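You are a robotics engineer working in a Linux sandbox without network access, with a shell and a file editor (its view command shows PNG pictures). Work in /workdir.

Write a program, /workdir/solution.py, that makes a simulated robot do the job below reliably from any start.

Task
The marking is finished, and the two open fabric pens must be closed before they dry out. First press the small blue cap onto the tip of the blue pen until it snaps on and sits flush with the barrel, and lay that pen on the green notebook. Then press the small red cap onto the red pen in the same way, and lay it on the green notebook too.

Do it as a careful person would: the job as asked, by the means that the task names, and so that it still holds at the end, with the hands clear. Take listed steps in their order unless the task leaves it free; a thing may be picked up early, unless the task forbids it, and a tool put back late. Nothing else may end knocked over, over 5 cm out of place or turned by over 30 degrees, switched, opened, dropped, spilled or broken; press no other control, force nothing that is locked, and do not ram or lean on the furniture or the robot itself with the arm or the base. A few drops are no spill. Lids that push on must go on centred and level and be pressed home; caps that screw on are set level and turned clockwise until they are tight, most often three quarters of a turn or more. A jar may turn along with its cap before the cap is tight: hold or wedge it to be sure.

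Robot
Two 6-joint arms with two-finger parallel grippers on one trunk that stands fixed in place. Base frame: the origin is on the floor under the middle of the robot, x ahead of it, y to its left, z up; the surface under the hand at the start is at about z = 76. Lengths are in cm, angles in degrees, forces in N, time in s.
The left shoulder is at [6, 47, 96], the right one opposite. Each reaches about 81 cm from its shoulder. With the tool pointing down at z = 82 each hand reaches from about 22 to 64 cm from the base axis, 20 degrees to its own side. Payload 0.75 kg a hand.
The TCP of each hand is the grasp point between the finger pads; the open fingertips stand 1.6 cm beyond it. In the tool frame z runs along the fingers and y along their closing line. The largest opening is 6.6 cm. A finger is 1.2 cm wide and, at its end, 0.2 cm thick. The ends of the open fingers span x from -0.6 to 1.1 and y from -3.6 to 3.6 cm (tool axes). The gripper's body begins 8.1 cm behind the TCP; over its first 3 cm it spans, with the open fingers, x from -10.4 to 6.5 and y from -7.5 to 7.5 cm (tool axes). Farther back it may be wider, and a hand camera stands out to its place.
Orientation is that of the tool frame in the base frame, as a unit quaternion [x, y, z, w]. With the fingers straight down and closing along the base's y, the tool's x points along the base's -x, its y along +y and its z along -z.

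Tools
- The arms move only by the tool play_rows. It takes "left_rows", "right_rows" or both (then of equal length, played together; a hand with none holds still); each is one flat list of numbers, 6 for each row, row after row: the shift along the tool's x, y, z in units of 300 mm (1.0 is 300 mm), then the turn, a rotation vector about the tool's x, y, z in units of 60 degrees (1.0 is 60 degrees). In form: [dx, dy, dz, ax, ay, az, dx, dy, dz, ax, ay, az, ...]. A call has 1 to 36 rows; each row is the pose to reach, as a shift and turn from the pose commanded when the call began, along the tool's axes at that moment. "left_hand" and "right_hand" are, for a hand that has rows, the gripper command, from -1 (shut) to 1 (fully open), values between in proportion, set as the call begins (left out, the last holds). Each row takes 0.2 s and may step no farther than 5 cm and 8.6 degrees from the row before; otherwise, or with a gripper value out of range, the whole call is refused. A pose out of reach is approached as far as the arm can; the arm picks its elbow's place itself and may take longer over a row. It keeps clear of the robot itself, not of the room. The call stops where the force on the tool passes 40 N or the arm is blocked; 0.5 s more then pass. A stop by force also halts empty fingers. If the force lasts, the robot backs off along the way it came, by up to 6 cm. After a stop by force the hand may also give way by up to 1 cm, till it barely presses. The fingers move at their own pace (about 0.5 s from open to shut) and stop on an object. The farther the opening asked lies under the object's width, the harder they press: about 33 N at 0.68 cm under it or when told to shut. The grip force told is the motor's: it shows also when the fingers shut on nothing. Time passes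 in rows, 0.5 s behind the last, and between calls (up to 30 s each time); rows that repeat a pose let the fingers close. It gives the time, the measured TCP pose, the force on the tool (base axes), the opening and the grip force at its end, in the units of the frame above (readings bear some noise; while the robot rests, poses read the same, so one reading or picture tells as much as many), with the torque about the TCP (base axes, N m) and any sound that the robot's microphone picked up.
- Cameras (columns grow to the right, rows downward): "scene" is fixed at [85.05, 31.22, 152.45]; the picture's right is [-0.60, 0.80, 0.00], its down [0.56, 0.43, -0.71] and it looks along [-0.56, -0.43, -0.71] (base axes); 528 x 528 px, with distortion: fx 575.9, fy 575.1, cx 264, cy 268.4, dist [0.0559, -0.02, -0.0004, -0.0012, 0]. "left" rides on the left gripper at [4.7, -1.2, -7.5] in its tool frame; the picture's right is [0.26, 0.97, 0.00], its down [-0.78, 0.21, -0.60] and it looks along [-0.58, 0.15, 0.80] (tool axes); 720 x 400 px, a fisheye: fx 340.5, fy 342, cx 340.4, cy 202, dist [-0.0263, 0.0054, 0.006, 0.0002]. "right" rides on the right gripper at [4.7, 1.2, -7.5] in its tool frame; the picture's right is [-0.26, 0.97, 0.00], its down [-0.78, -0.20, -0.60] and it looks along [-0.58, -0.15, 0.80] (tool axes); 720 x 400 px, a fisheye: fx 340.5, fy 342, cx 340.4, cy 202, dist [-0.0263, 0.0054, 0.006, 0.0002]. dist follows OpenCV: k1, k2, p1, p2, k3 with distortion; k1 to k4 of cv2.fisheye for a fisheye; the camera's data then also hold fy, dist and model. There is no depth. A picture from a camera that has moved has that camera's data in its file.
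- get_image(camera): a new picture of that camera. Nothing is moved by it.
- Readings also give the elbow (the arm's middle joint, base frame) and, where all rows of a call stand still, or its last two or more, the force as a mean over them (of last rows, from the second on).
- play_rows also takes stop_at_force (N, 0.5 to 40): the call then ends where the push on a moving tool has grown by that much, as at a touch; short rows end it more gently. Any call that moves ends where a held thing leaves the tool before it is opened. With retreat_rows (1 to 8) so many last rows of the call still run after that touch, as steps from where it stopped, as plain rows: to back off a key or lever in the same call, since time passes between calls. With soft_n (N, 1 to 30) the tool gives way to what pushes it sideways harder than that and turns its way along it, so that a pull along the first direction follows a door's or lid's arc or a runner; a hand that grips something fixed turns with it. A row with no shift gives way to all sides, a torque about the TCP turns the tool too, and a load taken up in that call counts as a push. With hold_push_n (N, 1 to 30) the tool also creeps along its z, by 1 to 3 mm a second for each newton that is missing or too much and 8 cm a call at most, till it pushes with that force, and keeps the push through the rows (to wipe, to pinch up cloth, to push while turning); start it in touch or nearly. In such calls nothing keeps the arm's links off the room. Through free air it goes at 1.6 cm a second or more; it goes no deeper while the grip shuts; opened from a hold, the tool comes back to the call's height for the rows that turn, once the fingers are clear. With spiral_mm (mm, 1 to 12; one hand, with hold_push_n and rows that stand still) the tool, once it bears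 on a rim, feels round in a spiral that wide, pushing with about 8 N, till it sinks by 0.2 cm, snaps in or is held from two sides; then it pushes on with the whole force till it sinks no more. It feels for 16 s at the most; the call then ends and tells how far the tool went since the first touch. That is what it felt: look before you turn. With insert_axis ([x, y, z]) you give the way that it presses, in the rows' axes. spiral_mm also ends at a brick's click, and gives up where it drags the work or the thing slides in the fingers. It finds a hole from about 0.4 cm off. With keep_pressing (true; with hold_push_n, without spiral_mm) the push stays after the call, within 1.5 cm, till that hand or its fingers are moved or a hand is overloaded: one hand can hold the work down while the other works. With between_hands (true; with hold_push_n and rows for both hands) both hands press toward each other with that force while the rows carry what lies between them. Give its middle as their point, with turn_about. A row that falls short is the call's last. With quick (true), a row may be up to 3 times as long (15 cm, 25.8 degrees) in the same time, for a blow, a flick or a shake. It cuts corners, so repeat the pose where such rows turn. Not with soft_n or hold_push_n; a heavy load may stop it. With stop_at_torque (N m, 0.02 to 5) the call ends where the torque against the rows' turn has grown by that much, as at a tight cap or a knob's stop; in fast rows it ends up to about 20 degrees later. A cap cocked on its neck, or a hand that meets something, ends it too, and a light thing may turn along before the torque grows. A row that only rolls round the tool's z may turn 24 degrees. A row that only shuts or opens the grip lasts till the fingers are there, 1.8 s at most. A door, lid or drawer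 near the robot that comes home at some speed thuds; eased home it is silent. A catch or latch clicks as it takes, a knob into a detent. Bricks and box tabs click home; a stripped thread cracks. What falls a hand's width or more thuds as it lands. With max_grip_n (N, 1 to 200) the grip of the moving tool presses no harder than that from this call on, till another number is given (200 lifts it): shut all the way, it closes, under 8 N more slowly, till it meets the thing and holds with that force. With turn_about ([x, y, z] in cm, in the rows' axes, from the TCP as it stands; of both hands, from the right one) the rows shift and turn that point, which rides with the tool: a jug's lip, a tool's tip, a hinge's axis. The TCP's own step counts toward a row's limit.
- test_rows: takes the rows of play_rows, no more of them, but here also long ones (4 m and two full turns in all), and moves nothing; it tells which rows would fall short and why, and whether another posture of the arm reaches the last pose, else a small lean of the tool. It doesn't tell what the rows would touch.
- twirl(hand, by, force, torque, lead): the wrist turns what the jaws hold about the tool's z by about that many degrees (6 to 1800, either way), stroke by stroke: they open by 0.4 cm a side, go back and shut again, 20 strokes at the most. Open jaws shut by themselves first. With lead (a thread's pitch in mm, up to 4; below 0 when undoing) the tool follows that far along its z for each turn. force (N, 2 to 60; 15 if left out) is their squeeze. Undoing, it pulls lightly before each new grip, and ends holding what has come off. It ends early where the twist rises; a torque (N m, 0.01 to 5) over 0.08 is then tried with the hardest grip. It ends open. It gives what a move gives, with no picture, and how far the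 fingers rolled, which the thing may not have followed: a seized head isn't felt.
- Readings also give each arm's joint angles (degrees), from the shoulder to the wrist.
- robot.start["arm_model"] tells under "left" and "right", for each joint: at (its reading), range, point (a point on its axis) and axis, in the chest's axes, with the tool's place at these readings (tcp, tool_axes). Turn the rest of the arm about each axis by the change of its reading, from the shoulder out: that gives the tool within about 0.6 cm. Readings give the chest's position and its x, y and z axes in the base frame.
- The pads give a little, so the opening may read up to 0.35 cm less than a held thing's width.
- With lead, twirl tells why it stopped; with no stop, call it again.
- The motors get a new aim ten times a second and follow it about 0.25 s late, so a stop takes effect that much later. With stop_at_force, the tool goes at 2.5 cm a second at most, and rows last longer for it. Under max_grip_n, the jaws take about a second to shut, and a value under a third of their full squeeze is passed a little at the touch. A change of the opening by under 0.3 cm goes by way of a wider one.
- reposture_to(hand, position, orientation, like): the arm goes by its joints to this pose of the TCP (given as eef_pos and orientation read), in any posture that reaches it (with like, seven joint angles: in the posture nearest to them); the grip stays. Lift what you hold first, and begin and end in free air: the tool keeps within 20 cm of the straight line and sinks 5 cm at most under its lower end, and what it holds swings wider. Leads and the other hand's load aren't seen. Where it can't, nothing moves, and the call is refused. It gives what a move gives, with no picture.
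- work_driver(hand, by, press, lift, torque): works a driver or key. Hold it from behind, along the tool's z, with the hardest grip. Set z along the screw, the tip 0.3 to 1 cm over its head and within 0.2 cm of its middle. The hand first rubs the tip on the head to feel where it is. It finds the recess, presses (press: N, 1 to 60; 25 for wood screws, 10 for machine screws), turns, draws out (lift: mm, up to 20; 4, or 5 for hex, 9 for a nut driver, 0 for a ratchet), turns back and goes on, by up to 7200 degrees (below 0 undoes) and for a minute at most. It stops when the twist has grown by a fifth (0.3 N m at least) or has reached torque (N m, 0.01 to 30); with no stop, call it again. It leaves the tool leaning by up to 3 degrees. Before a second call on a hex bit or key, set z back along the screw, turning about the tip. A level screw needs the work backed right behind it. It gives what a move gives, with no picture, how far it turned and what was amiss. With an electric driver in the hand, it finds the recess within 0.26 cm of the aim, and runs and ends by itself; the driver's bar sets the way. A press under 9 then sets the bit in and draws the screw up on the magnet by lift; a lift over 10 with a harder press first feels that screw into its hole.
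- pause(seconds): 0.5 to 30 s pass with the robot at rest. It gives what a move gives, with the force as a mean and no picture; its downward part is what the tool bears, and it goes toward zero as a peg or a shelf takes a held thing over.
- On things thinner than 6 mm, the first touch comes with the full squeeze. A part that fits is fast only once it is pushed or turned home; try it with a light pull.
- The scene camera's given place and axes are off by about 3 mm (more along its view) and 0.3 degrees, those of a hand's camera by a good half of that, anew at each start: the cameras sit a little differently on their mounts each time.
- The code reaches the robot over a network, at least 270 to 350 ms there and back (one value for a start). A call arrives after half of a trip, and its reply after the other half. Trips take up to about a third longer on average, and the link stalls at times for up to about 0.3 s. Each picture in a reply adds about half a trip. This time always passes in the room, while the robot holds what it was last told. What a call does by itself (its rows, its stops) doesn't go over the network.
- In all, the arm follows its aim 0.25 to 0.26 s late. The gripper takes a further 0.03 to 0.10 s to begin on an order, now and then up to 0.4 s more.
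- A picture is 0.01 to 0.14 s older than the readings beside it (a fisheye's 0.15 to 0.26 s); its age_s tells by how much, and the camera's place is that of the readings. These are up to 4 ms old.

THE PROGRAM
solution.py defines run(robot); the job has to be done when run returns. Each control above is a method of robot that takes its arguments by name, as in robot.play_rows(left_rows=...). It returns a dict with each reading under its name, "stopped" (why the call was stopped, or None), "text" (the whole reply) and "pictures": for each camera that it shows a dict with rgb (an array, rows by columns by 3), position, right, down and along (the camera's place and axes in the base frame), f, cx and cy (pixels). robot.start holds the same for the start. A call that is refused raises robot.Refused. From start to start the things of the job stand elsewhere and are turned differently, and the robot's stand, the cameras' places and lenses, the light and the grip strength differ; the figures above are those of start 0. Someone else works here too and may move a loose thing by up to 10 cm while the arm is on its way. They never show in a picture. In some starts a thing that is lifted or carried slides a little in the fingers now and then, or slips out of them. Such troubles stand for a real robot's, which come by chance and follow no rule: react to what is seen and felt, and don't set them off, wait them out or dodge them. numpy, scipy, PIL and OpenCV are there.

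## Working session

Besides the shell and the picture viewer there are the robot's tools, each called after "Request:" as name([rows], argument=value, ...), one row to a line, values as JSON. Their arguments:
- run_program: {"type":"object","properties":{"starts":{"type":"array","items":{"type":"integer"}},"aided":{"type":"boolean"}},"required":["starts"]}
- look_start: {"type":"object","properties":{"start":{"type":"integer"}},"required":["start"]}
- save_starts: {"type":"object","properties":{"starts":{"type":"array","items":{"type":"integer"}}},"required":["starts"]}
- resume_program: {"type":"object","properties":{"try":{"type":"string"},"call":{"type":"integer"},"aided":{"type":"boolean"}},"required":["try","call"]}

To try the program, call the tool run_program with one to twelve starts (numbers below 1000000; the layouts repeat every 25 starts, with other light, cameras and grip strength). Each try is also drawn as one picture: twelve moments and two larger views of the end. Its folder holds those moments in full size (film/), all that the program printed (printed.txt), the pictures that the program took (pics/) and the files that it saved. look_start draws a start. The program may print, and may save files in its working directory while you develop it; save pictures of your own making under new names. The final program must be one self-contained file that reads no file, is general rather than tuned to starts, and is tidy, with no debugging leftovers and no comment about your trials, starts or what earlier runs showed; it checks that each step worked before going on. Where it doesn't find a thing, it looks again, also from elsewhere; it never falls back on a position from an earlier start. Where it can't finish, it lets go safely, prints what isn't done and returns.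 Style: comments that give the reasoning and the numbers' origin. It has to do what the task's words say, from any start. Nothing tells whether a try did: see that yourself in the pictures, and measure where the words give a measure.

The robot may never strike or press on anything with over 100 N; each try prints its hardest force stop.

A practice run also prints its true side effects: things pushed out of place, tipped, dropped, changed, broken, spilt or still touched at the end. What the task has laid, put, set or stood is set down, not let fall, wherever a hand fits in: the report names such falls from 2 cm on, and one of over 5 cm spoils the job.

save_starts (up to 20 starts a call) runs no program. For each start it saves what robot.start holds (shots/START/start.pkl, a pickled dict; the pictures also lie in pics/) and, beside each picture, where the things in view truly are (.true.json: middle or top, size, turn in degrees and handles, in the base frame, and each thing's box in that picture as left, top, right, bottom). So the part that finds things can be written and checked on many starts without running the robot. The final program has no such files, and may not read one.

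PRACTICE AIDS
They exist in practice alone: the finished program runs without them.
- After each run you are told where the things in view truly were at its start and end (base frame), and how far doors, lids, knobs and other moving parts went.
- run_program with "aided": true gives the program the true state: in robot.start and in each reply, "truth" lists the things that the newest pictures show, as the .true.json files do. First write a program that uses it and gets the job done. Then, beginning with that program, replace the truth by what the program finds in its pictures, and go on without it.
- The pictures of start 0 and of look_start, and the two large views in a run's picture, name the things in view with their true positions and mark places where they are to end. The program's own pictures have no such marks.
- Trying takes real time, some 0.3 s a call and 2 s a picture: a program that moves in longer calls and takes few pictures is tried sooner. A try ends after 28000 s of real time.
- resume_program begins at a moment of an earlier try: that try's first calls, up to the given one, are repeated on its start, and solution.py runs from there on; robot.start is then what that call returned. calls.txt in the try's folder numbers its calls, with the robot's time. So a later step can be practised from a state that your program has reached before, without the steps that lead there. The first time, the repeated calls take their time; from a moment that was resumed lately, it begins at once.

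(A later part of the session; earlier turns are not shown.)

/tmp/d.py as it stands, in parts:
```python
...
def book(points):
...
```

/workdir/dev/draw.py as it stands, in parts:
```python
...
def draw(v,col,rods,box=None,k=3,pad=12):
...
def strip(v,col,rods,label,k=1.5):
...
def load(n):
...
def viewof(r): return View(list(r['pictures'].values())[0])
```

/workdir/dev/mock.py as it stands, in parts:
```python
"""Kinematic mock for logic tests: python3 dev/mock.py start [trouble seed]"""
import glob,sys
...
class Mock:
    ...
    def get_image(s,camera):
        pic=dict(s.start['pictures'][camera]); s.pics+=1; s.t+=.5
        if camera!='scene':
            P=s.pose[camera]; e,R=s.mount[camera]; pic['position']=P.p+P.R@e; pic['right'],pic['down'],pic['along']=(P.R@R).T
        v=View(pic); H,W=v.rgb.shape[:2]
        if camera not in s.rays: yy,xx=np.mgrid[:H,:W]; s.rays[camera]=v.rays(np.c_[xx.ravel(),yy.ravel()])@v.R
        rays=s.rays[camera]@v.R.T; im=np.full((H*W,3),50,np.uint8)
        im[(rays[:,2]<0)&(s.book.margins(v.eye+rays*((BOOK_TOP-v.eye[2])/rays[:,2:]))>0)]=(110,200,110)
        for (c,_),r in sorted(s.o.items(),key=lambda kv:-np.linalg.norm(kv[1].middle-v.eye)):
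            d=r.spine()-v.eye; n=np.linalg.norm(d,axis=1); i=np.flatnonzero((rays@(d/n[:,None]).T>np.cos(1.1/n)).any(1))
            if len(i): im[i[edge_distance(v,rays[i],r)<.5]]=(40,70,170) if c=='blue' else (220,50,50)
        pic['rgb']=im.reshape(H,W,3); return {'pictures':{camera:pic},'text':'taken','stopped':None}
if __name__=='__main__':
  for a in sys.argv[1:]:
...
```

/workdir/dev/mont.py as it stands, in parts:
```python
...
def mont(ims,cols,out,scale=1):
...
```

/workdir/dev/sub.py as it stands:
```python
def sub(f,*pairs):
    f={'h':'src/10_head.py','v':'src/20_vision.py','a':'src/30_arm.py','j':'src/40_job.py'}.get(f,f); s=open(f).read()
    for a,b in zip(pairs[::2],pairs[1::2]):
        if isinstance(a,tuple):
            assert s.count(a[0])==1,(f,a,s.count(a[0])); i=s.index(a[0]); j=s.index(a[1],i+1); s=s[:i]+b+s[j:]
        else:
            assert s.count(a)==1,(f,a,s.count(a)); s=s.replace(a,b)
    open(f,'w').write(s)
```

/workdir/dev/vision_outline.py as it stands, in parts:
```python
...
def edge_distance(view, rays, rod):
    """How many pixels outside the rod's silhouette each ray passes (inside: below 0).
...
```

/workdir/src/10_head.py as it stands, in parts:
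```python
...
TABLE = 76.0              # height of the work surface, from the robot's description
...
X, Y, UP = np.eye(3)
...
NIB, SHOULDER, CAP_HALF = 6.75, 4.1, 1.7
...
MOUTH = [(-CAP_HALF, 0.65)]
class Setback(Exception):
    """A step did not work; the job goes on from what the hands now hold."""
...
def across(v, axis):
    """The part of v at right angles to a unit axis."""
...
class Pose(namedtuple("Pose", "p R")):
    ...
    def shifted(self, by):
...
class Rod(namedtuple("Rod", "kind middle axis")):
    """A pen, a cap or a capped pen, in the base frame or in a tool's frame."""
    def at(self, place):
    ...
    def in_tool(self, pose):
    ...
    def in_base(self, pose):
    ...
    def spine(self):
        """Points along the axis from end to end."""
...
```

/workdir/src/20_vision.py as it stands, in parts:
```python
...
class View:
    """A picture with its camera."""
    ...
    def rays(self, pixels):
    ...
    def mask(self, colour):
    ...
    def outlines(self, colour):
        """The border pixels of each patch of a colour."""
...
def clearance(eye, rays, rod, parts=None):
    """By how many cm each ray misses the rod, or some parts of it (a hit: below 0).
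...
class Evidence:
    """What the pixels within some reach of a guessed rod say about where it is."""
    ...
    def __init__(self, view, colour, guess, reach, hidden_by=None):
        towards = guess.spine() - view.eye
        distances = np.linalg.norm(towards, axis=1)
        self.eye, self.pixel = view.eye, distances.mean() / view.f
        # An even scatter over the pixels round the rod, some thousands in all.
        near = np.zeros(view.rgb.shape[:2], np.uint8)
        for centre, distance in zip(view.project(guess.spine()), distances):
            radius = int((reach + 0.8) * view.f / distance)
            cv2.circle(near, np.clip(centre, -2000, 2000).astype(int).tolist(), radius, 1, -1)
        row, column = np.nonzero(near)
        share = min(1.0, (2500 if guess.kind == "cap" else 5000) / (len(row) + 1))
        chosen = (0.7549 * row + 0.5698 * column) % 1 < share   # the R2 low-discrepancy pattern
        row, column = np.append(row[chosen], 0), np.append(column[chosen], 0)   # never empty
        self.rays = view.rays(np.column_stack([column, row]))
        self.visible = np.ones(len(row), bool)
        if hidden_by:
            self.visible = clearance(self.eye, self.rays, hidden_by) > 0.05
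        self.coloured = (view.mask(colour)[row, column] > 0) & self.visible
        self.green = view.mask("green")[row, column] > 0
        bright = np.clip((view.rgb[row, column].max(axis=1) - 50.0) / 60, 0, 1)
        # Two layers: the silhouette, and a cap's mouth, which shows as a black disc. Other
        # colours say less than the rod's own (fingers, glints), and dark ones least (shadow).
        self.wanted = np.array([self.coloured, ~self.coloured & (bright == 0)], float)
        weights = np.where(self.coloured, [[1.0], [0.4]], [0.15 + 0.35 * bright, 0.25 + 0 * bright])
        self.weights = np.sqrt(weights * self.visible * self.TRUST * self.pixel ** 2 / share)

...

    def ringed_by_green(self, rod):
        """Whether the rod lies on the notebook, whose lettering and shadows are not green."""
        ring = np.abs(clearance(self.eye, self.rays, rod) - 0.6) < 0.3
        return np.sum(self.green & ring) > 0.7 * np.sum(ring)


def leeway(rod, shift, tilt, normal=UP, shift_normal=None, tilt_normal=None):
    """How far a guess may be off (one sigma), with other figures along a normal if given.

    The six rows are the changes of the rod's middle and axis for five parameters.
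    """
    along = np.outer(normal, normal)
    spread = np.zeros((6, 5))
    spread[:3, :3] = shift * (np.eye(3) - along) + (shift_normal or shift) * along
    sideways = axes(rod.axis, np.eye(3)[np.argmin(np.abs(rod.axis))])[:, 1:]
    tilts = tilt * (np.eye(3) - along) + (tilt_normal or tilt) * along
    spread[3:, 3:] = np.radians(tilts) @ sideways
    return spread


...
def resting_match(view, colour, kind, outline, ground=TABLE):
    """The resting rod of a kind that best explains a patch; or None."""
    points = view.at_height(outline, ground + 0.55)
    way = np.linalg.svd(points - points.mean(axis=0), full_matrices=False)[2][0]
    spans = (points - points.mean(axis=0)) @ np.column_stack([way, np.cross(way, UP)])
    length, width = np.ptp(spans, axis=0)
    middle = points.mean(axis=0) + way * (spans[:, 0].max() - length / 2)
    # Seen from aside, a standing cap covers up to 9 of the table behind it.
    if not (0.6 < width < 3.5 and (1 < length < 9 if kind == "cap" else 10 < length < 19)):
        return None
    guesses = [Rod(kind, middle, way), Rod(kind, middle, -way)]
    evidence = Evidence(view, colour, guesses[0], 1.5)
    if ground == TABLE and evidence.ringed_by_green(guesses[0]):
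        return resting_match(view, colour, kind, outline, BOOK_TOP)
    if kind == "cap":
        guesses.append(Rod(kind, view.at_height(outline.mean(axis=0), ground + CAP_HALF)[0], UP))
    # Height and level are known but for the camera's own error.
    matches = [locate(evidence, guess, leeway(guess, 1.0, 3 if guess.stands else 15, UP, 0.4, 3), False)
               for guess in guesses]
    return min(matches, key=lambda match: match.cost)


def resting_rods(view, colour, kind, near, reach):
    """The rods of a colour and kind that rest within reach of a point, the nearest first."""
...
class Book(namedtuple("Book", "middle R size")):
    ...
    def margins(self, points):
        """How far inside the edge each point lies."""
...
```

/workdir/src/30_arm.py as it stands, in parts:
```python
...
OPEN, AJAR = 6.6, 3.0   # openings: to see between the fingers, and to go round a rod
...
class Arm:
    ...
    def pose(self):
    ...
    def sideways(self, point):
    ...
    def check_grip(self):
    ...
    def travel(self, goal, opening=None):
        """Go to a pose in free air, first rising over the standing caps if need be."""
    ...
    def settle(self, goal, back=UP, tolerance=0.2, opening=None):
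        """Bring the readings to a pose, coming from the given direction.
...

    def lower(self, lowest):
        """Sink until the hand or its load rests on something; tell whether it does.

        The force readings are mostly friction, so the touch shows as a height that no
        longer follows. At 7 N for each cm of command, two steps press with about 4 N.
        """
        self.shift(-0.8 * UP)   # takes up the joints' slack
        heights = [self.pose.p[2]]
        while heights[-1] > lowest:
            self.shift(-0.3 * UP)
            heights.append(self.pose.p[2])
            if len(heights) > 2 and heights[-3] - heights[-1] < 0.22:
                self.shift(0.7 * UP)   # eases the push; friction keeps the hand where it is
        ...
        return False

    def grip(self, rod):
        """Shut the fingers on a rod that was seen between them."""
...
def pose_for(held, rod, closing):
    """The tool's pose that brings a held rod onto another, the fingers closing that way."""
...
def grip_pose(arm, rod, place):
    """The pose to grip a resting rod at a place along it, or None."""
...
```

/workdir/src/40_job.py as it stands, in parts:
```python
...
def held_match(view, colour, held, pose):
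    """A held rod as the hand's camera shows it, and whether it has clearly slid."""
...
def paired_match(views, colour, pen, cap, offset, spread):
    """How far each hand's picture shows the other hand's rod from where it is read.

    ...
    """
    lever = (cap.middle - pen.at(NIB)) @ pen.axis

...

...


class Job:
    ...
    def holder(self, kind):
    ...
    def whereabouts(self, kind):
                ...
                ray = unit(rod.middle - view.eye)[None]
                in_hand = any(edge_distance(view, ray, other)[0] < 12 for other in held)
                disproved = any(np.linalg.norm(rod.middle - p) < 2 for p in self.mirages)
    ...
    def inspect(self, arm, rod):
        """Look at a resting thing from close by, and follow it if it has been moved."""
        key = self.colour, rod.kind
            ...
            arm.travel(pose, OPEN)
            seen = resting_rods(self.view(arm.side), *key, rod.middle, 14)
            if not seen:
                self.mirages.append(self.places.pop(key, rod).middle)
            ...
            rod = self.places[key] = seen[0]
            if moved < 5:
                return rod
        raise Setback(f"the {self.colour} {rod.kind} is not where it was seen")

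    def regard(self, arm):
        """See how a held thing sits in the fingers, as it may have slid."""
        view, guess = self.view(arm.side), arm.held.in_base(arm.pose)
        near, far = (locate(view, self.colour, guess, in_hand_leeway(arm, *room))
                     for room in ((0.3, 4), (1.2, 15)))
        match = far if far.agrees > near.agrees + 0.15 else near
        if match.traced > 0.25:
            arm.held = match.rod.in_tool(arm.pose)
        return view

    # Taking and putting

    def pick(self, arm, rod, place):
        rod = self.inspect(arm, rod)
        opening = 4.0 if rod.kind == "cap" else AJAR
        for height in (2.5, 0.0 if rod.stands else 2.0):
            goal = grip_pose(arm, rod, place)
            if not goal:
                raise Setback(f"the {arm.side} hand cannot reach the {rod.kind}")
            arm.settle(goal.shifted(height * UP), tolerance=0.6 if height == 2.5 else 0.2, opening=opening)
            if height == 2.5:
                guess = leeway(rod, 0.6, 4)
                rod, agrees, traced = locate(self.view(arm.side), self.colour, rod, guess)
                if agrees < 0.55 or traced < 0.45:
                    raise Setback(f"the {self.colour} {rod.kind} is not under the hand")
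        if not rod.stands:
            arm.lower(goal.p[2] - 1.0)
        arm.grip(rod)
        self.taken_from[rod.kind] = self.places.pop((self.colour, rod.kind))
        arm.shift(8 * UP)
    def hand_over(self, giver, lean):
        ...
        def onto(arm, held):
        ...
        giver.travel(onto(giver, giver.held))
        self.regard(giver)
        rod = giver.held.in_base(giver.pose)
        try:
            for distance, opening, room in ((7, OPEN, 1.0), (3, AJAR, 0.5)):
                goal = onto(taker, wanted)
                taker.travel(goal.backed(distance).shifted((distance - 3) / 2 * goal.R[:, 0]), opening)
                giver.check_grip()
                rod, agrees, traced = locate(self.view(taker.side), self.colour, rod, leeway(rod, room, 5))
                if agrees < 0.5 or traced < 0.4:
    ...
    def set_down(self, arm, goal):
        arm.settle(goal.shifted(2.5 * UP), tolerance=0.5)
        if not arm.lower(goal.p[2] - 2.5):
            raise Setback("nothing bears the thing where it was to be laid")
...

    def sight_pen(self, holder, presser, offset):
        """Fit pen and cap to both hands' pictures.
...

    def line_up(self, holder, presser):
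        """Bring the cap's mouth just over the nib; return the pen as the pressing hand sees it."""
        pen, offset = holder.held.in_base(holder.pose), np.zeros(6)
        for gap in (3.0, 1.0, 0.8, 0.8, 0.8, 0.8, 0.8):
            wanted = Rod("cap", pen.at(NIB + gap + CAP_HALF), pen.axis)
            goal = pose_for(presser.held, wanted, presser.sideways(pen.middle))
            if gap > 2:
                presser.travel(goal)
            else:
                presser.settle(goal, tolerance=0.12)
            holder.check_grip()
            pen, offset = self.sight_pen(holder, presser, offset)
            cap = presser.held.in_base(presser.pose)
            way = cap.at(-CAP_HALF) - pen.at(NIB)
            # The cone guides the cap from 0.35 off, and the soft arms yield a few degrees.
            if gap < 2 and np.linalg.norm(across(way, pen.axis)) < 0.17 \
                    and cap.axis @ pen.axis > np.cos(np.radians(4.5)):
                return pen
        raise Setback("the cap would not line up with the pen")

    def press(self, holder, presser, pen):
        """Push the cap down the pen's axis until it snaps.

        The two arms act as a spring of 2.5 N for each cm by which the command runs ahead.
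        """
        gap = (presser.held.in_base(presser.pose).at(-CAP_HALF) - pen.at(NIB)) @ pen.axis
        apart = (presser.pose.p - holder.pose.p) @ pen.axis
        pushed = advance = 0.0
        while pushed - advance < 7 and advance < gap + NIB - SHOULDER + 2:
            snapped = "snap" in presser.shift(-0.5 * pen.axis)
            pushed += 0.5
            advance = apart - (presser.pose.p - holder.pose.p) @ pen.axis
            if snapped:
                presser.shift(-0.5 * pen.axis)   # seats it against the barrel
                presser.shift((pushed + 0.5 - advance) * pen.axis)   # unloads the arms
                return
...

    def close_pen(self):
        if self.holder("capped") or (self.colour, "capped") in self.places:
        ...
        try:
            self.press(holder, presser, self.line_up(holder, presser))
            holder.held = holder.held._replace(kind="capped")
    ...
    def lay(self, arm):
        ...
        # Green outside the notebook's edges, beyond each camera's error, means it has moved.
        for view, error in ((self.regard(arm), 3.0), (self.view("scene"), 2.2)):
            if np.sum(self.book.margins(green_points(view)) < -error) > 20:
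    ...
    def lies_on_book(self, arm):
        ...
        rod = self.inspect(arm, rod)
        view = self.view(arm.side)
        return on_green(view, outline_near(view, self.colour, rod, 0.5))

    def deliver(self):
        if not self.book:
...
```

View /tmp/m.png

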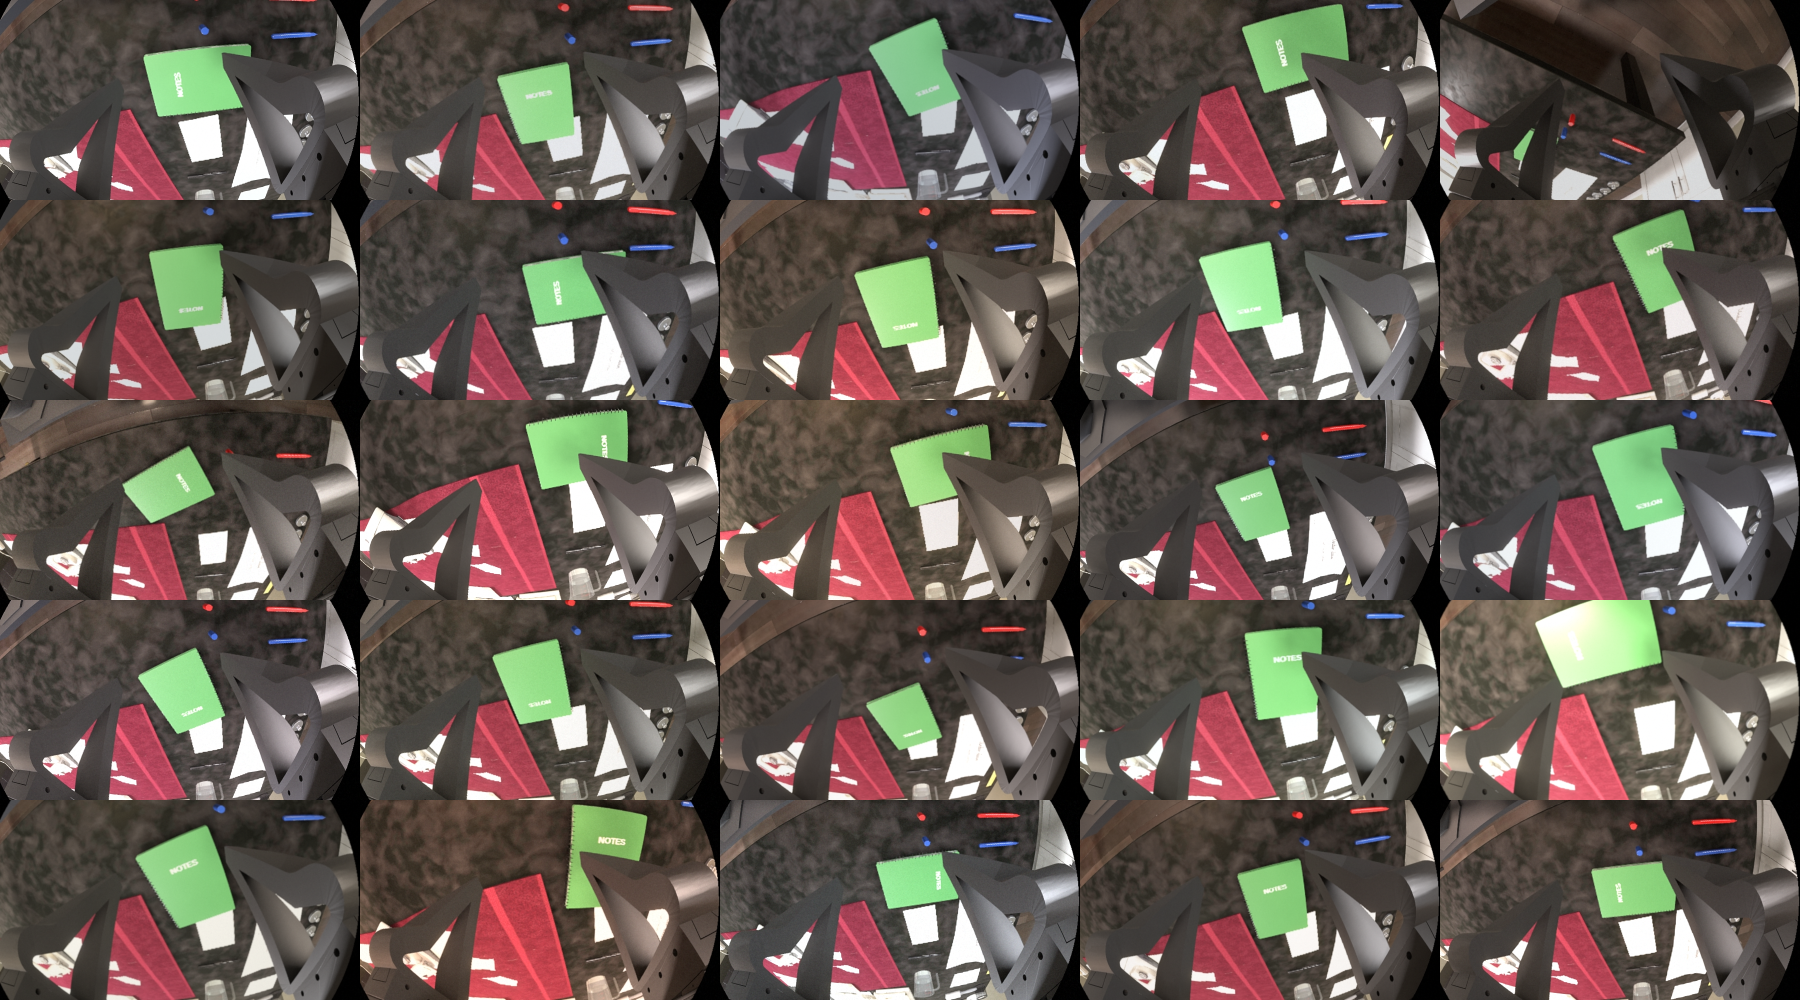

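```bash
cd /workdir && cat > /tmp/p.py <<'EOF'
exec(open('dev/sub.py').read())
sub('v',
'''        self.green = view.mask("green")[row, column] > 0
''','''        self.cover = (view.mask("green") | (view.rgb[..., 1] > 225))[row, column] > 0
''',
('    def ringed_by_green','def leeway'),
'''    def on_cover(self, rod):
        """Whether all round the rod is the notebook's green, or its white lettering and glare."""
        ring = np.abs(clearance(self.eye, self.rays, rod) - 0.6) < 0.3
        return np.sum(self.cover & ring) > 0.75 * np.sum(ring)


''',
'evidence.ringed_by_green(guesses[0])','evidence.on_cover(guesses[0])')
sub('a',
('    def lower(self, lowest):','        """Sink until'),'    def lower(self):\n',
'while heights[-1] > lowest:','while heights[-1] > TABLE:')
sub('j',
'any(edge_distance(view, ray, other)[0] < 12 for other in held)','any(clearance(view.eye, ray, other)[0] < 1.5 for other in held)',
'''        """Look at a resting thing from close by, and follow it if it has been moved."""''',
'''        """A resting thing as seen from close by, and that picture; follows it if it was moved."""''',
'''            seen = resting_rods(self.view(arm.side), *key, rod.middle, 14)
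''','''            view = self.view(arm.side)
            seen = resting_rods(view, *key, rod.middle, 14)
''',
'''            if moved < 5:
                return rod
''','''            if moved < 5:
                return rod, view
''',
('    def regard(self, arm):','    # Taking and putting'),
'''    def regard(self, arm):
        """A held thing as its hand's camera shows it, and that picture.

        One camera tells depth poorly, so the hold is noted anew only where it clearly slid.
        """
        view = self.view(arm.side)
        match, slid = held_match(view, self.colour, arm.held, arm.pose)
        if slid:
            arm.held = match.rod.in_tool(arm.pose)
        return match.rod, view

    def sight(self, arm, rod, shift):
        """A thing that a hand is about to take, looked for within some cm of a guess."""
        evidence = Evidence(self.view(arm.side), self.colour, rod, 0.5 + 2.5 * shift)
        match = locate(evidence, rod, leeway(rod, shift, 4))
        if match.agrees < 0.85 or match.filled < 0.45:
            raise Setback(f"the {self.colour} {rod.kind} is not before the {arm.side} hand")
        return match.rod

''',
('    def pick(self, arm, rod, place):','        arm.grip(rod)\n        self.taken_from'),
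'''    def pick(self, arm, rod, place):
        def hover(height, tolerance):
            goal = grip_pose(arm, rod, place)
            if not goal:
                raise Setback(f"the {arm.side} hand cannot reach the {rod.kind}")
            arm.settle(goal.shifted(height * UP), UP, tolerance, 4.0 if rod.stands else AJAR)

        rod, _ = self.inspect(arm, rod)
        hover(2.5, 0.6)
        rod = self.sight(arm, rod, 0.6)
        if rod.stands:
            hover(0.0, 0.2)
        else:
            hover(2.0, 0.2)
            arm.lower()
''',
'''        self.regard(giver)
        rod = giver.held.in_base(giver.pose)
''','''        rod, _ = self.regard(giver)
''',
('                rod, agrees, traced = locate(self.view(taker.side)','            goal = onto(taker, wanted)\n            taker.settle'),
'''                rod = self.sight(taker, rod, room)
''',
'if not arm.lower(goal.p[2] - 2.5):','if not arm.lower():',
('    def sight_pen(self','        apart = (presser'),
'''    def line_up(self, holder, presser):
        """Bring the cap's mouth just over the nib; return the pen's axis and the gap left.

        Each camera tells well what is off sideways in its picture, and the two together
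        tell all. `pen` is the pen where the pressing hand has to meet it.
        """
        pen, cap = (arm.held.in_base(arm.pose) for arm in (holder, presser))
        offset, spread = np.zeros(6), leeway(pen, 0.8, 5)
        for gap in (3.0, 1.0, 0.8, 0.8, 0.8, 0.8, 0.8):
            wanted = Rod("cap", pen.at(NIB + gap + CAP_HALF), pen.axis)
            goal = pose_for(cap.in_tool(presser.pose), wanted, presser.sideways(pen.middle))
            if gap > 2:
                presser.travel(goal)
            else:
                presser.settle(goal, tolerance=0.12)
            holder.check_grip()
            (pen, cap), views = zip(self.regard(holder), self.regard(presser))
            offset, (far_cap, far_pen) = paired_match(views, self.colour, pen, cap, offset, spread)
            # From below, most of the cap is its black mouth; the fingers hide some of the pen.
            if min(far_cap.agrees, far_pen.agrees) < 0.8 or far_cap.filled < 0.1 or far_pen.filled < 0.3:
                raise Setback("pen and cap could not be made out together")
            pen, spread = far_pen.rod, leeway(pen, 0.4, 3)
            way = cap.at(-CAP_HALF) - pen.at(NIB)
            # The cone guides the cap from 0.35 off, and the soft arms yield a few degrees.
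            if gap < 2 and np.linalg.norm(across(way, pen.axis)) < 0.17 \\
                    and cap.axis @ pen.axis > np.cos(np.radians(4.5)):
                return pen.axis, way @ pen.axis
        raise Setback("the cap would not line up with the pen")

    def press(self, holder, presser, axis, gap):
        """Push the cap down the pen's axis until it snaps.

        The two arms act as a spring of 2.5 N for each cm by which the command runs ahead.
        """
''',
'self.press(holder, presser, self.line_up(holder, presser))','self.press(holder, presser, *self.line_up(holder, presser))',
'(self.regard(arm), 3.0)','(self.regard(arm)[1], 3.0)',
('        rod = self.inspect(arm, rod)\n        view = self.view(arm.side)','    def deliver'),
'''        rod, view = self.inspect(arm, rod)
        return Evidence(view, self.colour, rod, 1).on_cover(rod) \\
            and self.book.margins(rod.spine()).min() > -1.5

''')
s=open('src/40_job.py').read(); i=s.index('        apart = (presser'); j=s.index('    def close_pen')
s=s[:i]+s[i:j].replace('pen.axis','axis')+s[j:]; open('src/40_job.py','w').write(s)
sub('dev/mock.py','edge_distance(v,rays[i],r)<.5','clearance(v.eye,rays[i],r)<0')
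EOF
python3 /tmp/p.py
cat > dev/trace.py <<'EOF'

# ---- development tracing (not part of the final program)
import pickle, traceback, functools
np.set_printoptions(precision=2, suppress=True, linewidth=200)
LOG = []; NOW = {'t': 0, 'n': 0}
def _show(x):
    if isinstance(x, Arm): return x.side
    if isinstance(x, Match): return f'{_show(x.rod)} a{x.agrees:.2f} f{x.filled:.2f} c{x.cost:.1f}'
    if isinstance(x, Rod): return f'{x.kind}{x.middle}{x.axis}'
    if isinstance(x, Pose): return f'P{x.p}z{x.R[:,2]}x{x.R[:,0]}'
    if isinstance(x, View): return f'view{getattr(x,"n",0)}'
    if isinstance(x, (Job, Evidence)): return ''
    if isinstance(x, np.ndarray): return str(x) if x.size < 7 else ''
    if isinstance(x, (list, tuple)): return '[' + ', '.join(map(_show, x)) + ']'
    if isinstance(x, float): return f'{x:.2f}'
    return str(x)
def _note(view, rod): LOG.append(('fit', getattr(view, 'n', 0), tuple(rod), JOB[0].colour))
def _trace(owner, name):
    f = owner[name] if isinstance(owner, dict) else getattr(owner, name)
    @functools.wraps(f)
    def g(*a, **k):
        try: r = f(*a, **k)
        except Exception as e:
            print(f"{NOW['n']} {NOW['t']:.0f}s {name}", *map(_show, a), 'RAISED', repr(e)); raise
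        extra = ''; shown = a; res = r
        arms = [x for x in a if isinstance(x, Arm)]
        if name == 'grip': extra = ' held ' + ' '.join(_show(x.held) + f' w{x.opening}' for x in arms)
        if name in ('settle', 'lower'): extra = f' at {arms[0].pose.p} lead {arms[0].lead}'; shown = a[:2]
        if name == 'held_match':
            _note(a[0], r[0].rod); shown = [a[0], a[2]]; res = [r[0]._replace(rod=r[0].rod.in_tool(a[3])), r[1]]; extra = f'gain {LAST[-2].cost - LAST[-1].cost:.1f}'
        if name == 'paired_match':
            cap, pen = a[3], r[1][1].rod; way = cap.at(-CAP_HALF) - pen.at(NIB); shown = []; res = r[0]
            extra = ' '.join(f'a{m.agrees:.2f} f{m.filled:.2f}' for m in r[1]) + f' OFF {across(way, pen.axis)} gap {way@pen.axis:.2f} ang {np.degrees(cap.axis-pen.axis)}'
            for v, m in zip(a[0], r[1]): _note(v, m.rod)
        if name == 'sight': extra = f'a{LAST[-1].agrees:.2f} f{LAST[-1].filled:.2f}'; LOG.append(('fit', NOW['n'], tuple(r), a[0].colour))
        if name == 'resting_rods' and r and JOB[0]: _note(a[0], r[0])
        if name == 'find_book': extra = f'{a[0].book.middle} {a[0].book.size}'
        print(f"{NOW['n']} {NOW['t']:.0f}s {name}", *map(_show, shown), '->', _show(res), extra)
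        return r
    if isinstance(owner, dict): owner[name] = g
    else: setattr(owner, name, g)
for _n in ('held_match', 'paired_match', 'resting_rods'): _trace(globals(), _n)
for _n in ('settle', 'lower', 'grip'): _trace(Arm, _n)
for _n in ('find_book', 'sight', 'press', 'hand_over', 'laying_pose', 'lies_on_book', 'put_back', 'overlook'): _trace(Job, _n)
_locate = locate; LAST = []
def locate(*a, **k):
    LAST.append(_locate(*a, **k)); return LAST[-1]
_view = Job.view
JOB = [None]
def _view2(self, camera):
    JOB[0] = self; v = _view(self, camera); v.n = NOW['n']; return v
Job.view = _view2
class Spy:
    def __init__(s, r):
        s.r = r; s.start = r.start; s.Refused = r.Refused; s.last = None
        LOG.append(('call', 0, 'start', dict(r.start)))
    def __getattr__(s, name):
        def call(**k):
            rep = getattr(s.r, name)(**k); NOW['n'] += 1; NOW['t'] = rep.get('t', NOW['t'])
            LOG.append(('call', NOW['n'], name, dict(rep)))
            t = [l for l in rep['text'].split('\n') if not l.startswith(('left_', 'right_', 'chest', 't:', 'left joints', 'right joints', 'taken'))]
            if t: print('   !!', NOW['n'], t)
            if name == 'get_image' and 'truth' in rep:
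                now = [(o['name'][:7], o['centre'], o.get('yaw'), o.get('tilt')) for o in rep['truth'] if 'pen' in o['name'] or 'note' in o['name']]
                new = [o for o in now if o not in (s.last or [])]; s.last = (s.last or []) + new
                if new: print('      TRUE', new)
            return rep
        return call
_run = run
def run(robot):
    try: _run(Spy(robot))
    except Exception: print(traceback.format_exc())
    pickle.dump(LOG, open('log.pkl', 'wb'))
EOF
cat > dev/fits.py <<'EOF'
"""python3 dev/fits.py run [call numbers...]: overlay the logged fits"""
import glob,sys
for f in ('src/10_head.py','src/20_vision.py','dev/draw.py'): exec(open(f).read())
L,C=load(sys.argv[1]); want=list(map(int,sys.argv[2:])); F={}
for e in L:
    if e[0]=='fit' and (not want or e[1] in want): F.setdefault(e[1],(e[3],[]))[1].append(Rod(*e[2]))
ims=[strip(viewof(C[n]),c,r,str(n),2 if len(F)<6 else 1.2) for n,(c,r) in F.items()]
mont(ims,min(9,len(ims)),'/tmp/m.png')
EOF
cat > dev/t_scene.py <<'EOF'
for f in ('10_head','20_vision'): exec(open(f'src/{f}.py').read())
import pickle,json,time,glob,sys
np.set_printoptions(precision=2,suppress=True,linewidth=160)
errs=[]
for d in sorted(glob.glob('shots/*'),key=lambda d:int(d[6:])):
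    st=pickle.load(open(d+'/start.pkl','rb')); T=json.load(open(d+'/pics/000_scene.true.json'))['things']
    v=View(st['pictures']['scene']); t0=time.time(); out=[]
    for col in('blue','red'):
        got=set()
        for o,kind in product(v.outlines(col),('pen','cap')):
            m=resting_match(v,col,kind,o)
            if m is None or m.agrees<.75 or m.filled<.5: continue
            t=min((t for t in T if 'pen' in t['name']),key=lambda t:np.linalg.norm(t['centre']-m.rod.middle)); e=np.linalg.norm(t['centre']-m.rod.middle)
            if e>3: out.append(f'FALSE {col} {m.rod.kind} {m.rod.middle} {m.agrees:.2f} {m.filled:.2f}'); continue
            errs.append((e,m.agrees,m.filled)); got.add(t['name'])
            if 'cap' in t['name']: ok=m.rod.kind=='cap' and m.rod.stands
            else: a=np.radians(t['yaw']+90); ok=m.rod.kind=='pen' and m.rod.axis@[np.cos(a),np.sin(a),0]>.99
            if not ok or m.agrees<.9 or m.filled<.75: out.append(f'{col} {t["name"]} as {m.rod.kind} {m.rod.axis} {m.agrees:.2f} {m.filled:.2f}')
        if len(got)<2: out.append(f'MISSING {col} {got}')
    if out: print(d,f'{time.time()-t0:.1f}s',out)
errs=np.array(errs); print(errs.mean(0),errs.max(0),errs.min(0))
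EOF
(python3 dev/t_scene.py > /tmp/ts.txt 2>&1 &) ; time python3 dev/mock.py 0 5; cat /tmp/ts.txt
```

```text
===== 0
KIN 26 right [ 35.6  -11.73 110.22] [ -6.56 119.54   0.68] [ -6.36 118.01   1.67] 59.192461227727094
Trying again: pen and cap could not be made out together.
Trying again: the cap did not snap on.
Trying again: the cap did not snap on.
Trying again: the cap did not snap on.
Trying again: the cap did not snap on.
Trying again: the cap did not snap on.
Trying again: the cap did not snap on.
Giving up: the cap did not snap on. Not done: cap the blue pen; lay the blue pen on the notebook; cap the red pen; lay the red pen on the notebook; see that the blue pen still lies there.
FAILED t 370 calls 197 pics 71 [-20.9, -21.7, -11.5, -5.6]
===== 5
Trying again: the left hand missed the pen.
Trying again: the left hand missed the pen.
Trying again: the left hand missed the pen.
Trying again: the left hand missed the pen.
Trying again: the left hand missed the pen.
Trying again: the left hand missed the pen.
Trying again: the left hand missed the pen.
Giving up: the left hand missed the pen. Not done: cap the blue pen; lay the blue pen on the notebook; cap the red pen; lay the red pen on the notebook; see that the blue pen still lies there.
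FAILED t 217 calls 94 pics 27 [-26.9, -28.1, -10.8, -4.8]
shots/2 0.4s ['FALSE blue cap [39.29 -8.83 76.57] 0.99 0.86', "MISSING blue {'blue fabric pen'}"]
shots/4 0.6s ['FALSE blue cap [39.09 -9.01 76.61] 0.99 0.92', "MISSING blue {'blue fabric pen'}"]
shots/6 0.3s ['blue pen cap as cap [-0.72 -0.7   0.02] 0.99 0.82', 'red pen cap as cap [ 0.8   0.61 -0.01] 0.99 0.93']
shots/8 0.3s ['blue blue fabric pen as pen [-0.04 -1.   -0.02] 1.00 0.90', 'blue pen cap as cap [ 0.73 -0.68  0.02] 0.99 0.66', 'FALSE red cap [ 74.62 -86.93  76.61] 0.98 0.81']
shots/9 0.7s ['blue blue fabric pen as pen [-0.08 -1.    0.03] 1.00 0.90', 'blue pen cap as cap [-0.69  0.72 -0.  ] 0.99 0.86']
shots/10 0.4s ['blue pen cap as cap [-0.86  0.51 -0.  ] 0.99 0.71']
shots/11 0.3s ['red pen cap as cap [ 0.69 -0.73  0.01] 0.99 0.90']
shots/14 0.4s ['blue pen cap as cap [-0.65 -0.76  0.01] 0.99 0.82', 'red pen cap as cap [ 0.72  0.7  -0.  ] 0.99 0.95']
shots/17 0.5s ['blue blue fabric pen as pen [-0.07 -1.    0.02] 1.00 0.92', 'blue pen cap as cap [ 0.63 -0.78  0.02] 0.99 0.72', 'red pen cap as cap [-0.59  0.8   0.01] 0.99 0.87', 'FALSE red cap [ 55.99 -56.36  76.54] 0.98 0.53']
shots/18 0.4s ['blue pen cap as cap [-1.    0.06  0.01] 0.99 0.79', 'red pen cap as cap [ 1.   -0.05  0.01] 0.99 0.85']
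shots/20 0.7s ['FALSE red cap [ 72.69 -84.26  77.91] 0.98 0.55']
shots/21 0.4s ['blue pen cap as cap [-0.8  -0.6   0.01] 0.99 0.73']
shots/22 0.4s ['red pen cap as cap [0.97 0.24 0.01] 0.99 0.86']
shots/28 0.4s ['blue pen cap as cap [-0.85 -0.52  0.01] 0.99 0.78']
shots/29 0.5s ['blue pen cap as cap [-0.56 -0.83  0.01] 0.99 0.78', 'red pen cap as cap [-0.6  -0.8   0.03] 0.99 0.84']
shots/30 0.3s ['red red fabric pen as pen [-0.73 -0.69  0.04] 1.00 0.96']
shots/33 1.4s ['blue blue fabric pen as pen [-0.08 -1.    0.04] 1.00 0.92', 'blue pen cap as cap [ 0.69 -0.72  0.04] 0.99 0.74', 'FALSE red cap [ 76.13 -90.06  76.66] 0.97 0.90']
shots/34 0.4s ['blue pen cap as cap [-0.65 -0.76 -0.01] 0.99 0.73']
shots/36 0.4s ['red pen cap as cap [ 0.98 -0.21  0.01] 0.99 0.83']
shots/38 0.2s ['blue pen cap as cap [ 0.8  -0.6   0.01] 0.98 0.78']
[0.75 1.   0.93] [2.14 1.   0.99] [0.11 0.98 0.66]
real	1m1.021s
user	1m4.637s
sys	0m1.593s
```

```bash
cd /workdir && cat > /tmp/p.py <<'EOF'
exec(open('dev/sub.py').read())
sub('dev/mock.py','im=np.full((H*W,3),50,np.uint8)','im=np.full((H*W,3),90,np.uint8)',
"if c=='blue' else (220,50,50)\n","if c=='blue' else (220,50,50)\n            if len(i) and r.kind=='cap' and (v.eye-r.at(-1.7))@r.axis<0: im[i[clearance(v.eye,rays[i],r,[MOUTH])<-.03]]=10\n")
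EOF
python3 /tmp/p.py; (V=1 python3 dev/mock.py 0 > /tmp/m0.txt &); V=1 python3 dev/mock.py 5 | head -40 | cut -c1-250; sleep 5; head -50 /tmp/m0.txt | cut -c1-250
```

```text
===== 5
0 0s resting_rods view0 blue pen [37.  0. 96.] 65 -> [pen[ 74.86 -40.4   76.52][ 0.74  0.67 -0.01]] 
0 0s resting_rods view0 blue cap [ 74.86 -40.4   76.52] 65 -> [cap[ 57.3  -52.02  77.7 ][-0.01  0.    1.  ]] 
0 0s resting_rods view0 red pen [ 57.3  -52.02  77.7 ] 65 -> [pen[ 69.64 -34.55  76.76][ 0.73  0.68 -0.04]] 
0 0s resting_rods view0 red cap [ 57.3  -52.02  77.7 ] 65 -> [cap[ 53.26 -47.76  77.79][-0.01 -0.01  1.  ]] 
1 0s find_book  -> None [ 63.09 -68.71  76.85] [21.16 15.61]
3 4s resting_rods view3 blue pen [ 74.86 -40.4   76.52] 14 -> [pen[ 73.77 -41.04  76.99][ 0.74  0.67 -0.02]] 
4 8s settle right P[ 72.16 -42.48  80.34]z[ 0.53  0.47 -0.71]x[-0.53 -0.47 -0.71] -> None  at [ 72.16 -42.48  79.64] lead [-0.  0.  0.]
5 8s sight  right pen[ 73.77 -41.04  76.99][ 0.74  0.67 -0.02] 0.60 -> pen[ 73.51 -41.23  76.77][ 0.74  0.67 -0.  ] a1.00 f0.95
6 10s settle right P[ 71.91 -42.67  79.58]z[ 0.53  0.47 -0.71]x[-0.53 -0.47 -0.71] -> None  at [ 71.91 -42.67  79.58] lead [-0.  0.  0.]
13 18s lower right -> True  at [ 71.91 -42.67  77.98] lead [-0.  0.  0.]
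14 19s grip right pen[ 73.51 -41.23  76.77][ 0.74  0.67 -0.  ] -> None  held pen[-0.67  0.    2.39][-0.71  0.    0.71] w0.9
18 29s held_match view18 pen[-0.67  0.    2.39][-0.71  0.    0.71] -> [pen[-0.91  0.08  2.71][-0.69 -0.    0.72] a1.00 f0.90 c7.0, False] gain 3.5
20 34s sight  left pen[37.2   0.25 96.26][0.65 0.44 0.63] 1.00 -> pen[36.7   0.96 96.05][0.63 0.43 0.64] a1.00 f0.93
22 36s sight  left pen[36.7   0.96 96.05][0.63 0.43 0.64] 0.50 -> pen[36.86  0.92 96.14][0.64 0.43 0.64] a1.00 f0.93
24 41s settle left P[37.74  2.59 97.51]z[ 0.55 -0.83  0.  ]x[-0.64 -0.43 -0.64] -> None  at [37.74  2.59 97.51] lead [ 0. -0.  0.]
26 44s grip left pen[36.86  0.92 96.14][0.64 0.43 0.64] RAISED Setback('the left hand missed the pen')
27 46s hand_over  right 0 RAISED Setback('the left hand missed the pen')
Trying again: the left hand missed the pen.
30 52s held_match view30 pen[-0.67  0.    2.39][-0.71  0.    0.71] -> [pen[-0.91  0.08  2.71][-0.69 -0.    0.72] a1.00 f0.90 c7.0, False] gain 3.5
32 57s sight  left pen[37.2   0.25 96.26][0.65 0.44 0.63] 1.00 -> pen[36.7   0.96 96.05][0.63 0.43 0.64] a1.00 f0.93
34 59s sight  left pen[36.7   0.96 96.05][0.63 0.43 0.64] 0.50 -> pen[36.86  0.92 96.14][0.64 0.43 0.64] a1.00 f0.93
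35 61s settle left P[37.74  2.59 97.51]z[ 0.55 -0.83  0.  ]x[-0.64 -0.43 -0.64] -> None  at [37.74  2.59 97.51] lead [ 0. -0.  0.]
37 65s grip left pen[36.86  0.92 96.14][0.64 0.43 0.64] RAISED Setback('the left hand missed the pen')
38 66s hand_over  right 0 RAISED Setback('the left hand missed the pen')
Trying again: the left hand missed the pen.
41 72s held_match view41 pen[-0.67  0.    2.39][-0.71  0.    0.71] -> [pen[-0.91  0.08  2.71][-0.69 -0.    0.72] a1.00 f0.90 c7.0, False] gain 3.5
43 77s sight  left pen[37.2   0.25 96.26][0.65 0.44 0.63] 1.00 -> pen[36.7   0.96 96.05][0.63 0.43 0.64] a1.00 f0.93
45 79s sight  left pen[36.7   0.96 96.05][0.63 0.43 0.64] 0.50 -> pen[36.86  0.92 96.14][0.64 0.43 0.64] a1.00 f0.93
46 82s settle left P[37.74  2.59 97.51]z[ 0.55 -0.83  0.  ]x[-0.64 -0.43 -0.64] -> None  at [37.74  2.59 97.51] lead [ 0. -0.  0.]
48 85s grip left pen[36.86  0.92 96.14][0.64 0.43 0.64] RAISED Setback('the left hand missed the pen')
49 87s hand_over  right 0 RAISED Setback('the left hand missed the pen')
Trying again: the left hand missed the pen.
52 93s held_match view52 pen[-0.67  0.    2.39][-0.71  0.    0.71] -> [pen[-0.91  0.08  2.71][-0.69 -0.    0.72] a1.00 f0.90 c7.0, False] gain 3.5
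54 98s sight  left pen[37.2   0.25 96.26][0.65 0.44 0.63] 1.00 -> pen[36.7   0.96 96.05][0.63 0.43 0.64] a1.00 f0.93
56 100s sight  left pen[36.7   0.96 96.05][0.63 0.43 0.64] 0.50 -> pen[36.86  0.92 96.14][0.64 0.43 0.64] a1.00 f0.93
57 102s settle left P[37.74  2.59 97.51]z[ 0.55 -0.83  0.  ]x[-0.64 -0.43 -0.64] -> None  at [37.74  2.59 97.51] lead [ 0. -0.  0.]
59 106s grip left pen[36.86  0.92 96.14][0.64 0.43 0.64] RAISED Setback('the left hand missed the pen')
60 107s hand_over  right 0 RAISED Setback('the left hand missed the pen')
Trying again: the left hand missed the pen.
===== 0
0 0s resting_rods view0 blue pen [37.  0. 96.] 65 -> [pen[42.27 13.93 76.87][ 0.02  1.   -0.05]] 
0 0s resting_rods view0 blue cap [42.27 13.93 76.87] 65 -> [cap[37.87 -7.05 77.75][-0.02 -0.01  1.  ]] 
0 0s resting_rods view0 red pen [37.87 -7.05 77.75] 65 -> [pen[34.34 13.91 76.96][ 0.01  1.   -0.05]] 
0 0s resting_rods view0 red cap [37.87 -7.05 77.75] 65 -> [cap[31.93 -6.99 77.79][-0.02 -0.    1.  ]] 
1 0s find_book  -> None [ 51.58 -14.7   76.85] [21.14 15.6 ]
3 4s resting_rods view3 blue pen [42.27 13.93 76.87] 14 -> [pen[41.35 13.59 76.85][ 0.05  1.   -0.02]] 
4 7s settle left P[41.46 15.74 80.22]z[ 0.  0. -1.]x[-0.05 -1.    0.  ] -> None  at [41.46 15.74 79.52] lead [-0.  0.  0.]
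5 7s sight  left pen[41.35 13.59 76.85][ 0.05  1.   -0.02] 0.60 -> pen[41.34 13.48 76.92][ 0.05  1.   -0.02] a1.00 f0.96
6 10s settle left P[41.45 15.63 79.79]z[ 0.  0. -1.]x[-0.05 -1.    0.  ] -> None  at [41.45 15.63 79.79] lead [-0.  0.  0.]
14 18s lower left -> True  at [41.45 15.63 77.89] lead [-0.  0.  0.]
15 20s grip left pen[41.34 13.48 76.92][ 0.05  1.   -0.02] -> None  held pen[2.15 0.   0.97][-1.    0.    0.02] w0.9
19 29s resting_rods view19 blue cap [37.87 -7.05 77.75] 14 -> [cap[36.95 -7.05 77.88][0.01 0.01 1.  ]] 
20 32s settle right P[37.11 -6.84 81.98]z[ 0.  0. -1.]x[-0.61 -0.79  0.  ] -> None  at [37.11 -6.84 81.28] lead [ 0. -0.  0.]
21 32s sight  right cap[36.95 -7.05 77.88][0.01 0.01 1.  ] 0.60 -> cap[36.91 -7.07 77.95][-0. -0.  1.] a1.00 f0.95
22 35s settle right P[37.07 -6.88 79.55]z[ 0.  0. -1.]x[-0.61 -0.79  0.  ] -> None  at [37.07 -6.88 79.55] lead [ 0. -0.  0.]
23 37s grip right cap[36.91 -7.07 77.95][-0. -0.  1.] -> None  held cap[0.25 0.   1.6 ][ 0.  0. -1.] w0.9
25 38s held_match view25 cap[0.25 0.   1.6 ][ 0.  0. -1.] -> [cap[0.25 0.03 1.62][ 0.  0. -1.] a1.00 f0.95 c1.0, False] gain 0.0
27 41s held_match view27 pen[2.15 0.   0.97][-1.    0.    0.02] -> [pen[ 2.15 -0.06  1.  ][-1.    0.    0.01] a1.00 f0.95 c2.8, False] gain 0.1
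30 47s held_match view30 pen[2.15 0.   0.97][-1.    0.    0.02] -> [pen[ 2.15 -0.06  1.  ][-1.    0.    0.01] a1.00 f0.95 c5.9, False] gain 0.1
31 47s held_match view31 cap[0.25 0.   1.6 ][ 0.  0. -1.] -> [cap[0.23 0.03 1.64][ 0.01 -0.   -1.  ] a0.90 f0.94 c13.8, False] gain 0.1
31 47s paired_match -> [ 0.09 -0.3   0.61 -0.    0.01 -0.  ] a0.99 f0.64 a1.00 f0.94 OFF [-0.04  0.32 -0.01] gap 2.35 ang [ 0.16 -1.19  0.01]
32 50s settle right P[ 36.2  -13.08 102.7 ]z[ 0.   -0.02 -1.  ]x[-0.67 -0.74  0.01] -> None  at [ 36.2  -13.08 102.7 ] lead [ 0. -0.  0.]
33 50s held_match view33 pen[2.15 0.   0.97][-1.    0.    0.02] -> [pen[ 2.15 -0.06  1.  ][-1.    0.    0.01] a0.99 f0.95 c21.9, False] gain 0.1
34 50s held_match view34 cap[0.25 0.   1.6 ][ 0.  0. -1.] -> [cap[0.27 0.04 1.64][-0.01 -0.   -1.  ] a0.86 f0.93 c19.5, False] gain 0.3
34 50s paired_match -> [ 0.06 -0.33  0.58 -0.01  0.01  0.  ] a1.00 f0.67 a1.00 f0.94 OFF [-0.01 -0.02  0.  ] gap 1.03 ang [ 0.71  0.66 -0.01]
44 62s press  left right [-0.01  0.02  1.  ] 1.03 -> None 
49 69s held_match view49 capped[2.15 0.   0.97][-1.    0.    0.02] -> [capped[ 2.2  -0.06  1.  ][-1.    0.    0.02] a1.00 f0.95 c3.0, False] gain 0.1
52 76s sight  right capped[36.96 -0.07 95.97][0.33 0.19 0.92] 1.00 -> capped[36.66 -0.98 95.9 ][0.35 0.25 0.9 ] a1.00 f0.92
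54 78s sight  right capped[36.66 -0.98 95.9 ][0.35 0.25 0.9 ] 0.50 -> capped[36.74 -0.89 95.81][0.33 0.23 0.91] a1.00 f0.93
55 81s settle right P[35.72 -2.05 94.54]z[ 0.55  0.84 -0.03]x[-0.16  0.06 -0.99] -> None  at [35.72 -2.05 94.54] lead [ 0. -0.  0.]
56 82s grip right capped[36.74 -0.89 95.81][0.33 0.23 0.91] -> None  held capped[-1.35  0.    1.48][-0.94  0.    0.34] w0.9
59 90s hand_over  left 20 -> None 
59 90s laying_pose  right -> P[ 50.04 -12.19  78.88]z[ 0.3  -0.17 -0.94]x[-0.82  0.46 -0.34] 
61 95s held_match view61 capped[-1.35  0.    1.48][-0.94  0.    0.34] -> [capped[-1.31  0.07  1.67][-0.94 -0.    0.33] a1.00 f0.90 c12.8, False] gain 2.0
62 95s laying_pose  right -> P[ 50.04 -12.19  78.88]z[ 0.3  -0.17 -0.94]x[-0.82  0.46 -0.34] 
64 100s settle right P[ 50.04 -12.19  81.38]z[ 0.3  -0.17 -0.94]x[-0.82  0.46 -0.34] -> None  at [ 50.04 -12.19  81.38] lead [-0. -0.  0.]
72 108s lower right -> True  at [ 50.04 -12.19  79.48] lead [-0. -0.  0.]
76 113s resting_rods view76 blue capped [ 51.59 -13.05  78.55] 14 -> [capped[ 52.25 -13.44  77.75][ 0.88 -0.48  0.01]] 
76 113s lies_on_book  right -> True 
80 123s resting_rods view80 red pen [34.34 13.91 76.96] 14 -> [pen[33.35 13.59 76.82][ 0.05  1.   -0.02]] 
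81 126s settle left P[33.46 15.74 80.19]z[ 0.  0. -1.]x[-0.05 -1.    0.  ] -> None  at [33.46 15.74 80.19] lead [-0.  0.  0.]
82 126s sight  left pen[33.35 13.59 76.82][ 0.05  1.   -0.02] 0.60 -> pen[33.34 13.51 76.91][ 0.05  1.   -0.01] a1.00 f0.96
83 129s settle left P[33.45 15.66 79.78]z[ 0.  0. -1.]x[-0.05 -1.    0.  ] -> None  at [33.45 15.66 79.78] lead [-0.  0.  0.]
91 137s lower left -> True  at [33.45 15.66 77.88] lead [-0.  0.  0.]
92 139s grip left pen[33.34 13.51 76.91][ 0.05  1.   -0.01] -> None  held pen[2.15 0.   0.97][-1.    0.    0.01] w0.9
97 148s resting_rods view97 red cap [31.93 -6.99 77.79] 14 -> [cap[30.96 -7.05 77.85][0.01 0.01 1.  ]] 
98 151s settle right P[31.1  -6.83 81.95]z[ 0.  0. -1.]x[-0.53 -0.85  0.  ] -> None  at [31.1  -6.83 81.95] lead [ 0. -0. -0.]
99 151s sight  right cap[30.96 -7.05 77.85][0.01 0.01 1.  ] 0.60 -> cap[30.92 -7.07 77.95][-0. -0.  1.] a1.00 f0.95
100 154s settle right P[31.05 -6.86 79.55]z[ 0.  0. -1.]x[-0.53 -0.85  0.  ] -> None  at [31.05 -6.86 79.55] lead [ 0. -0. -0.]
```

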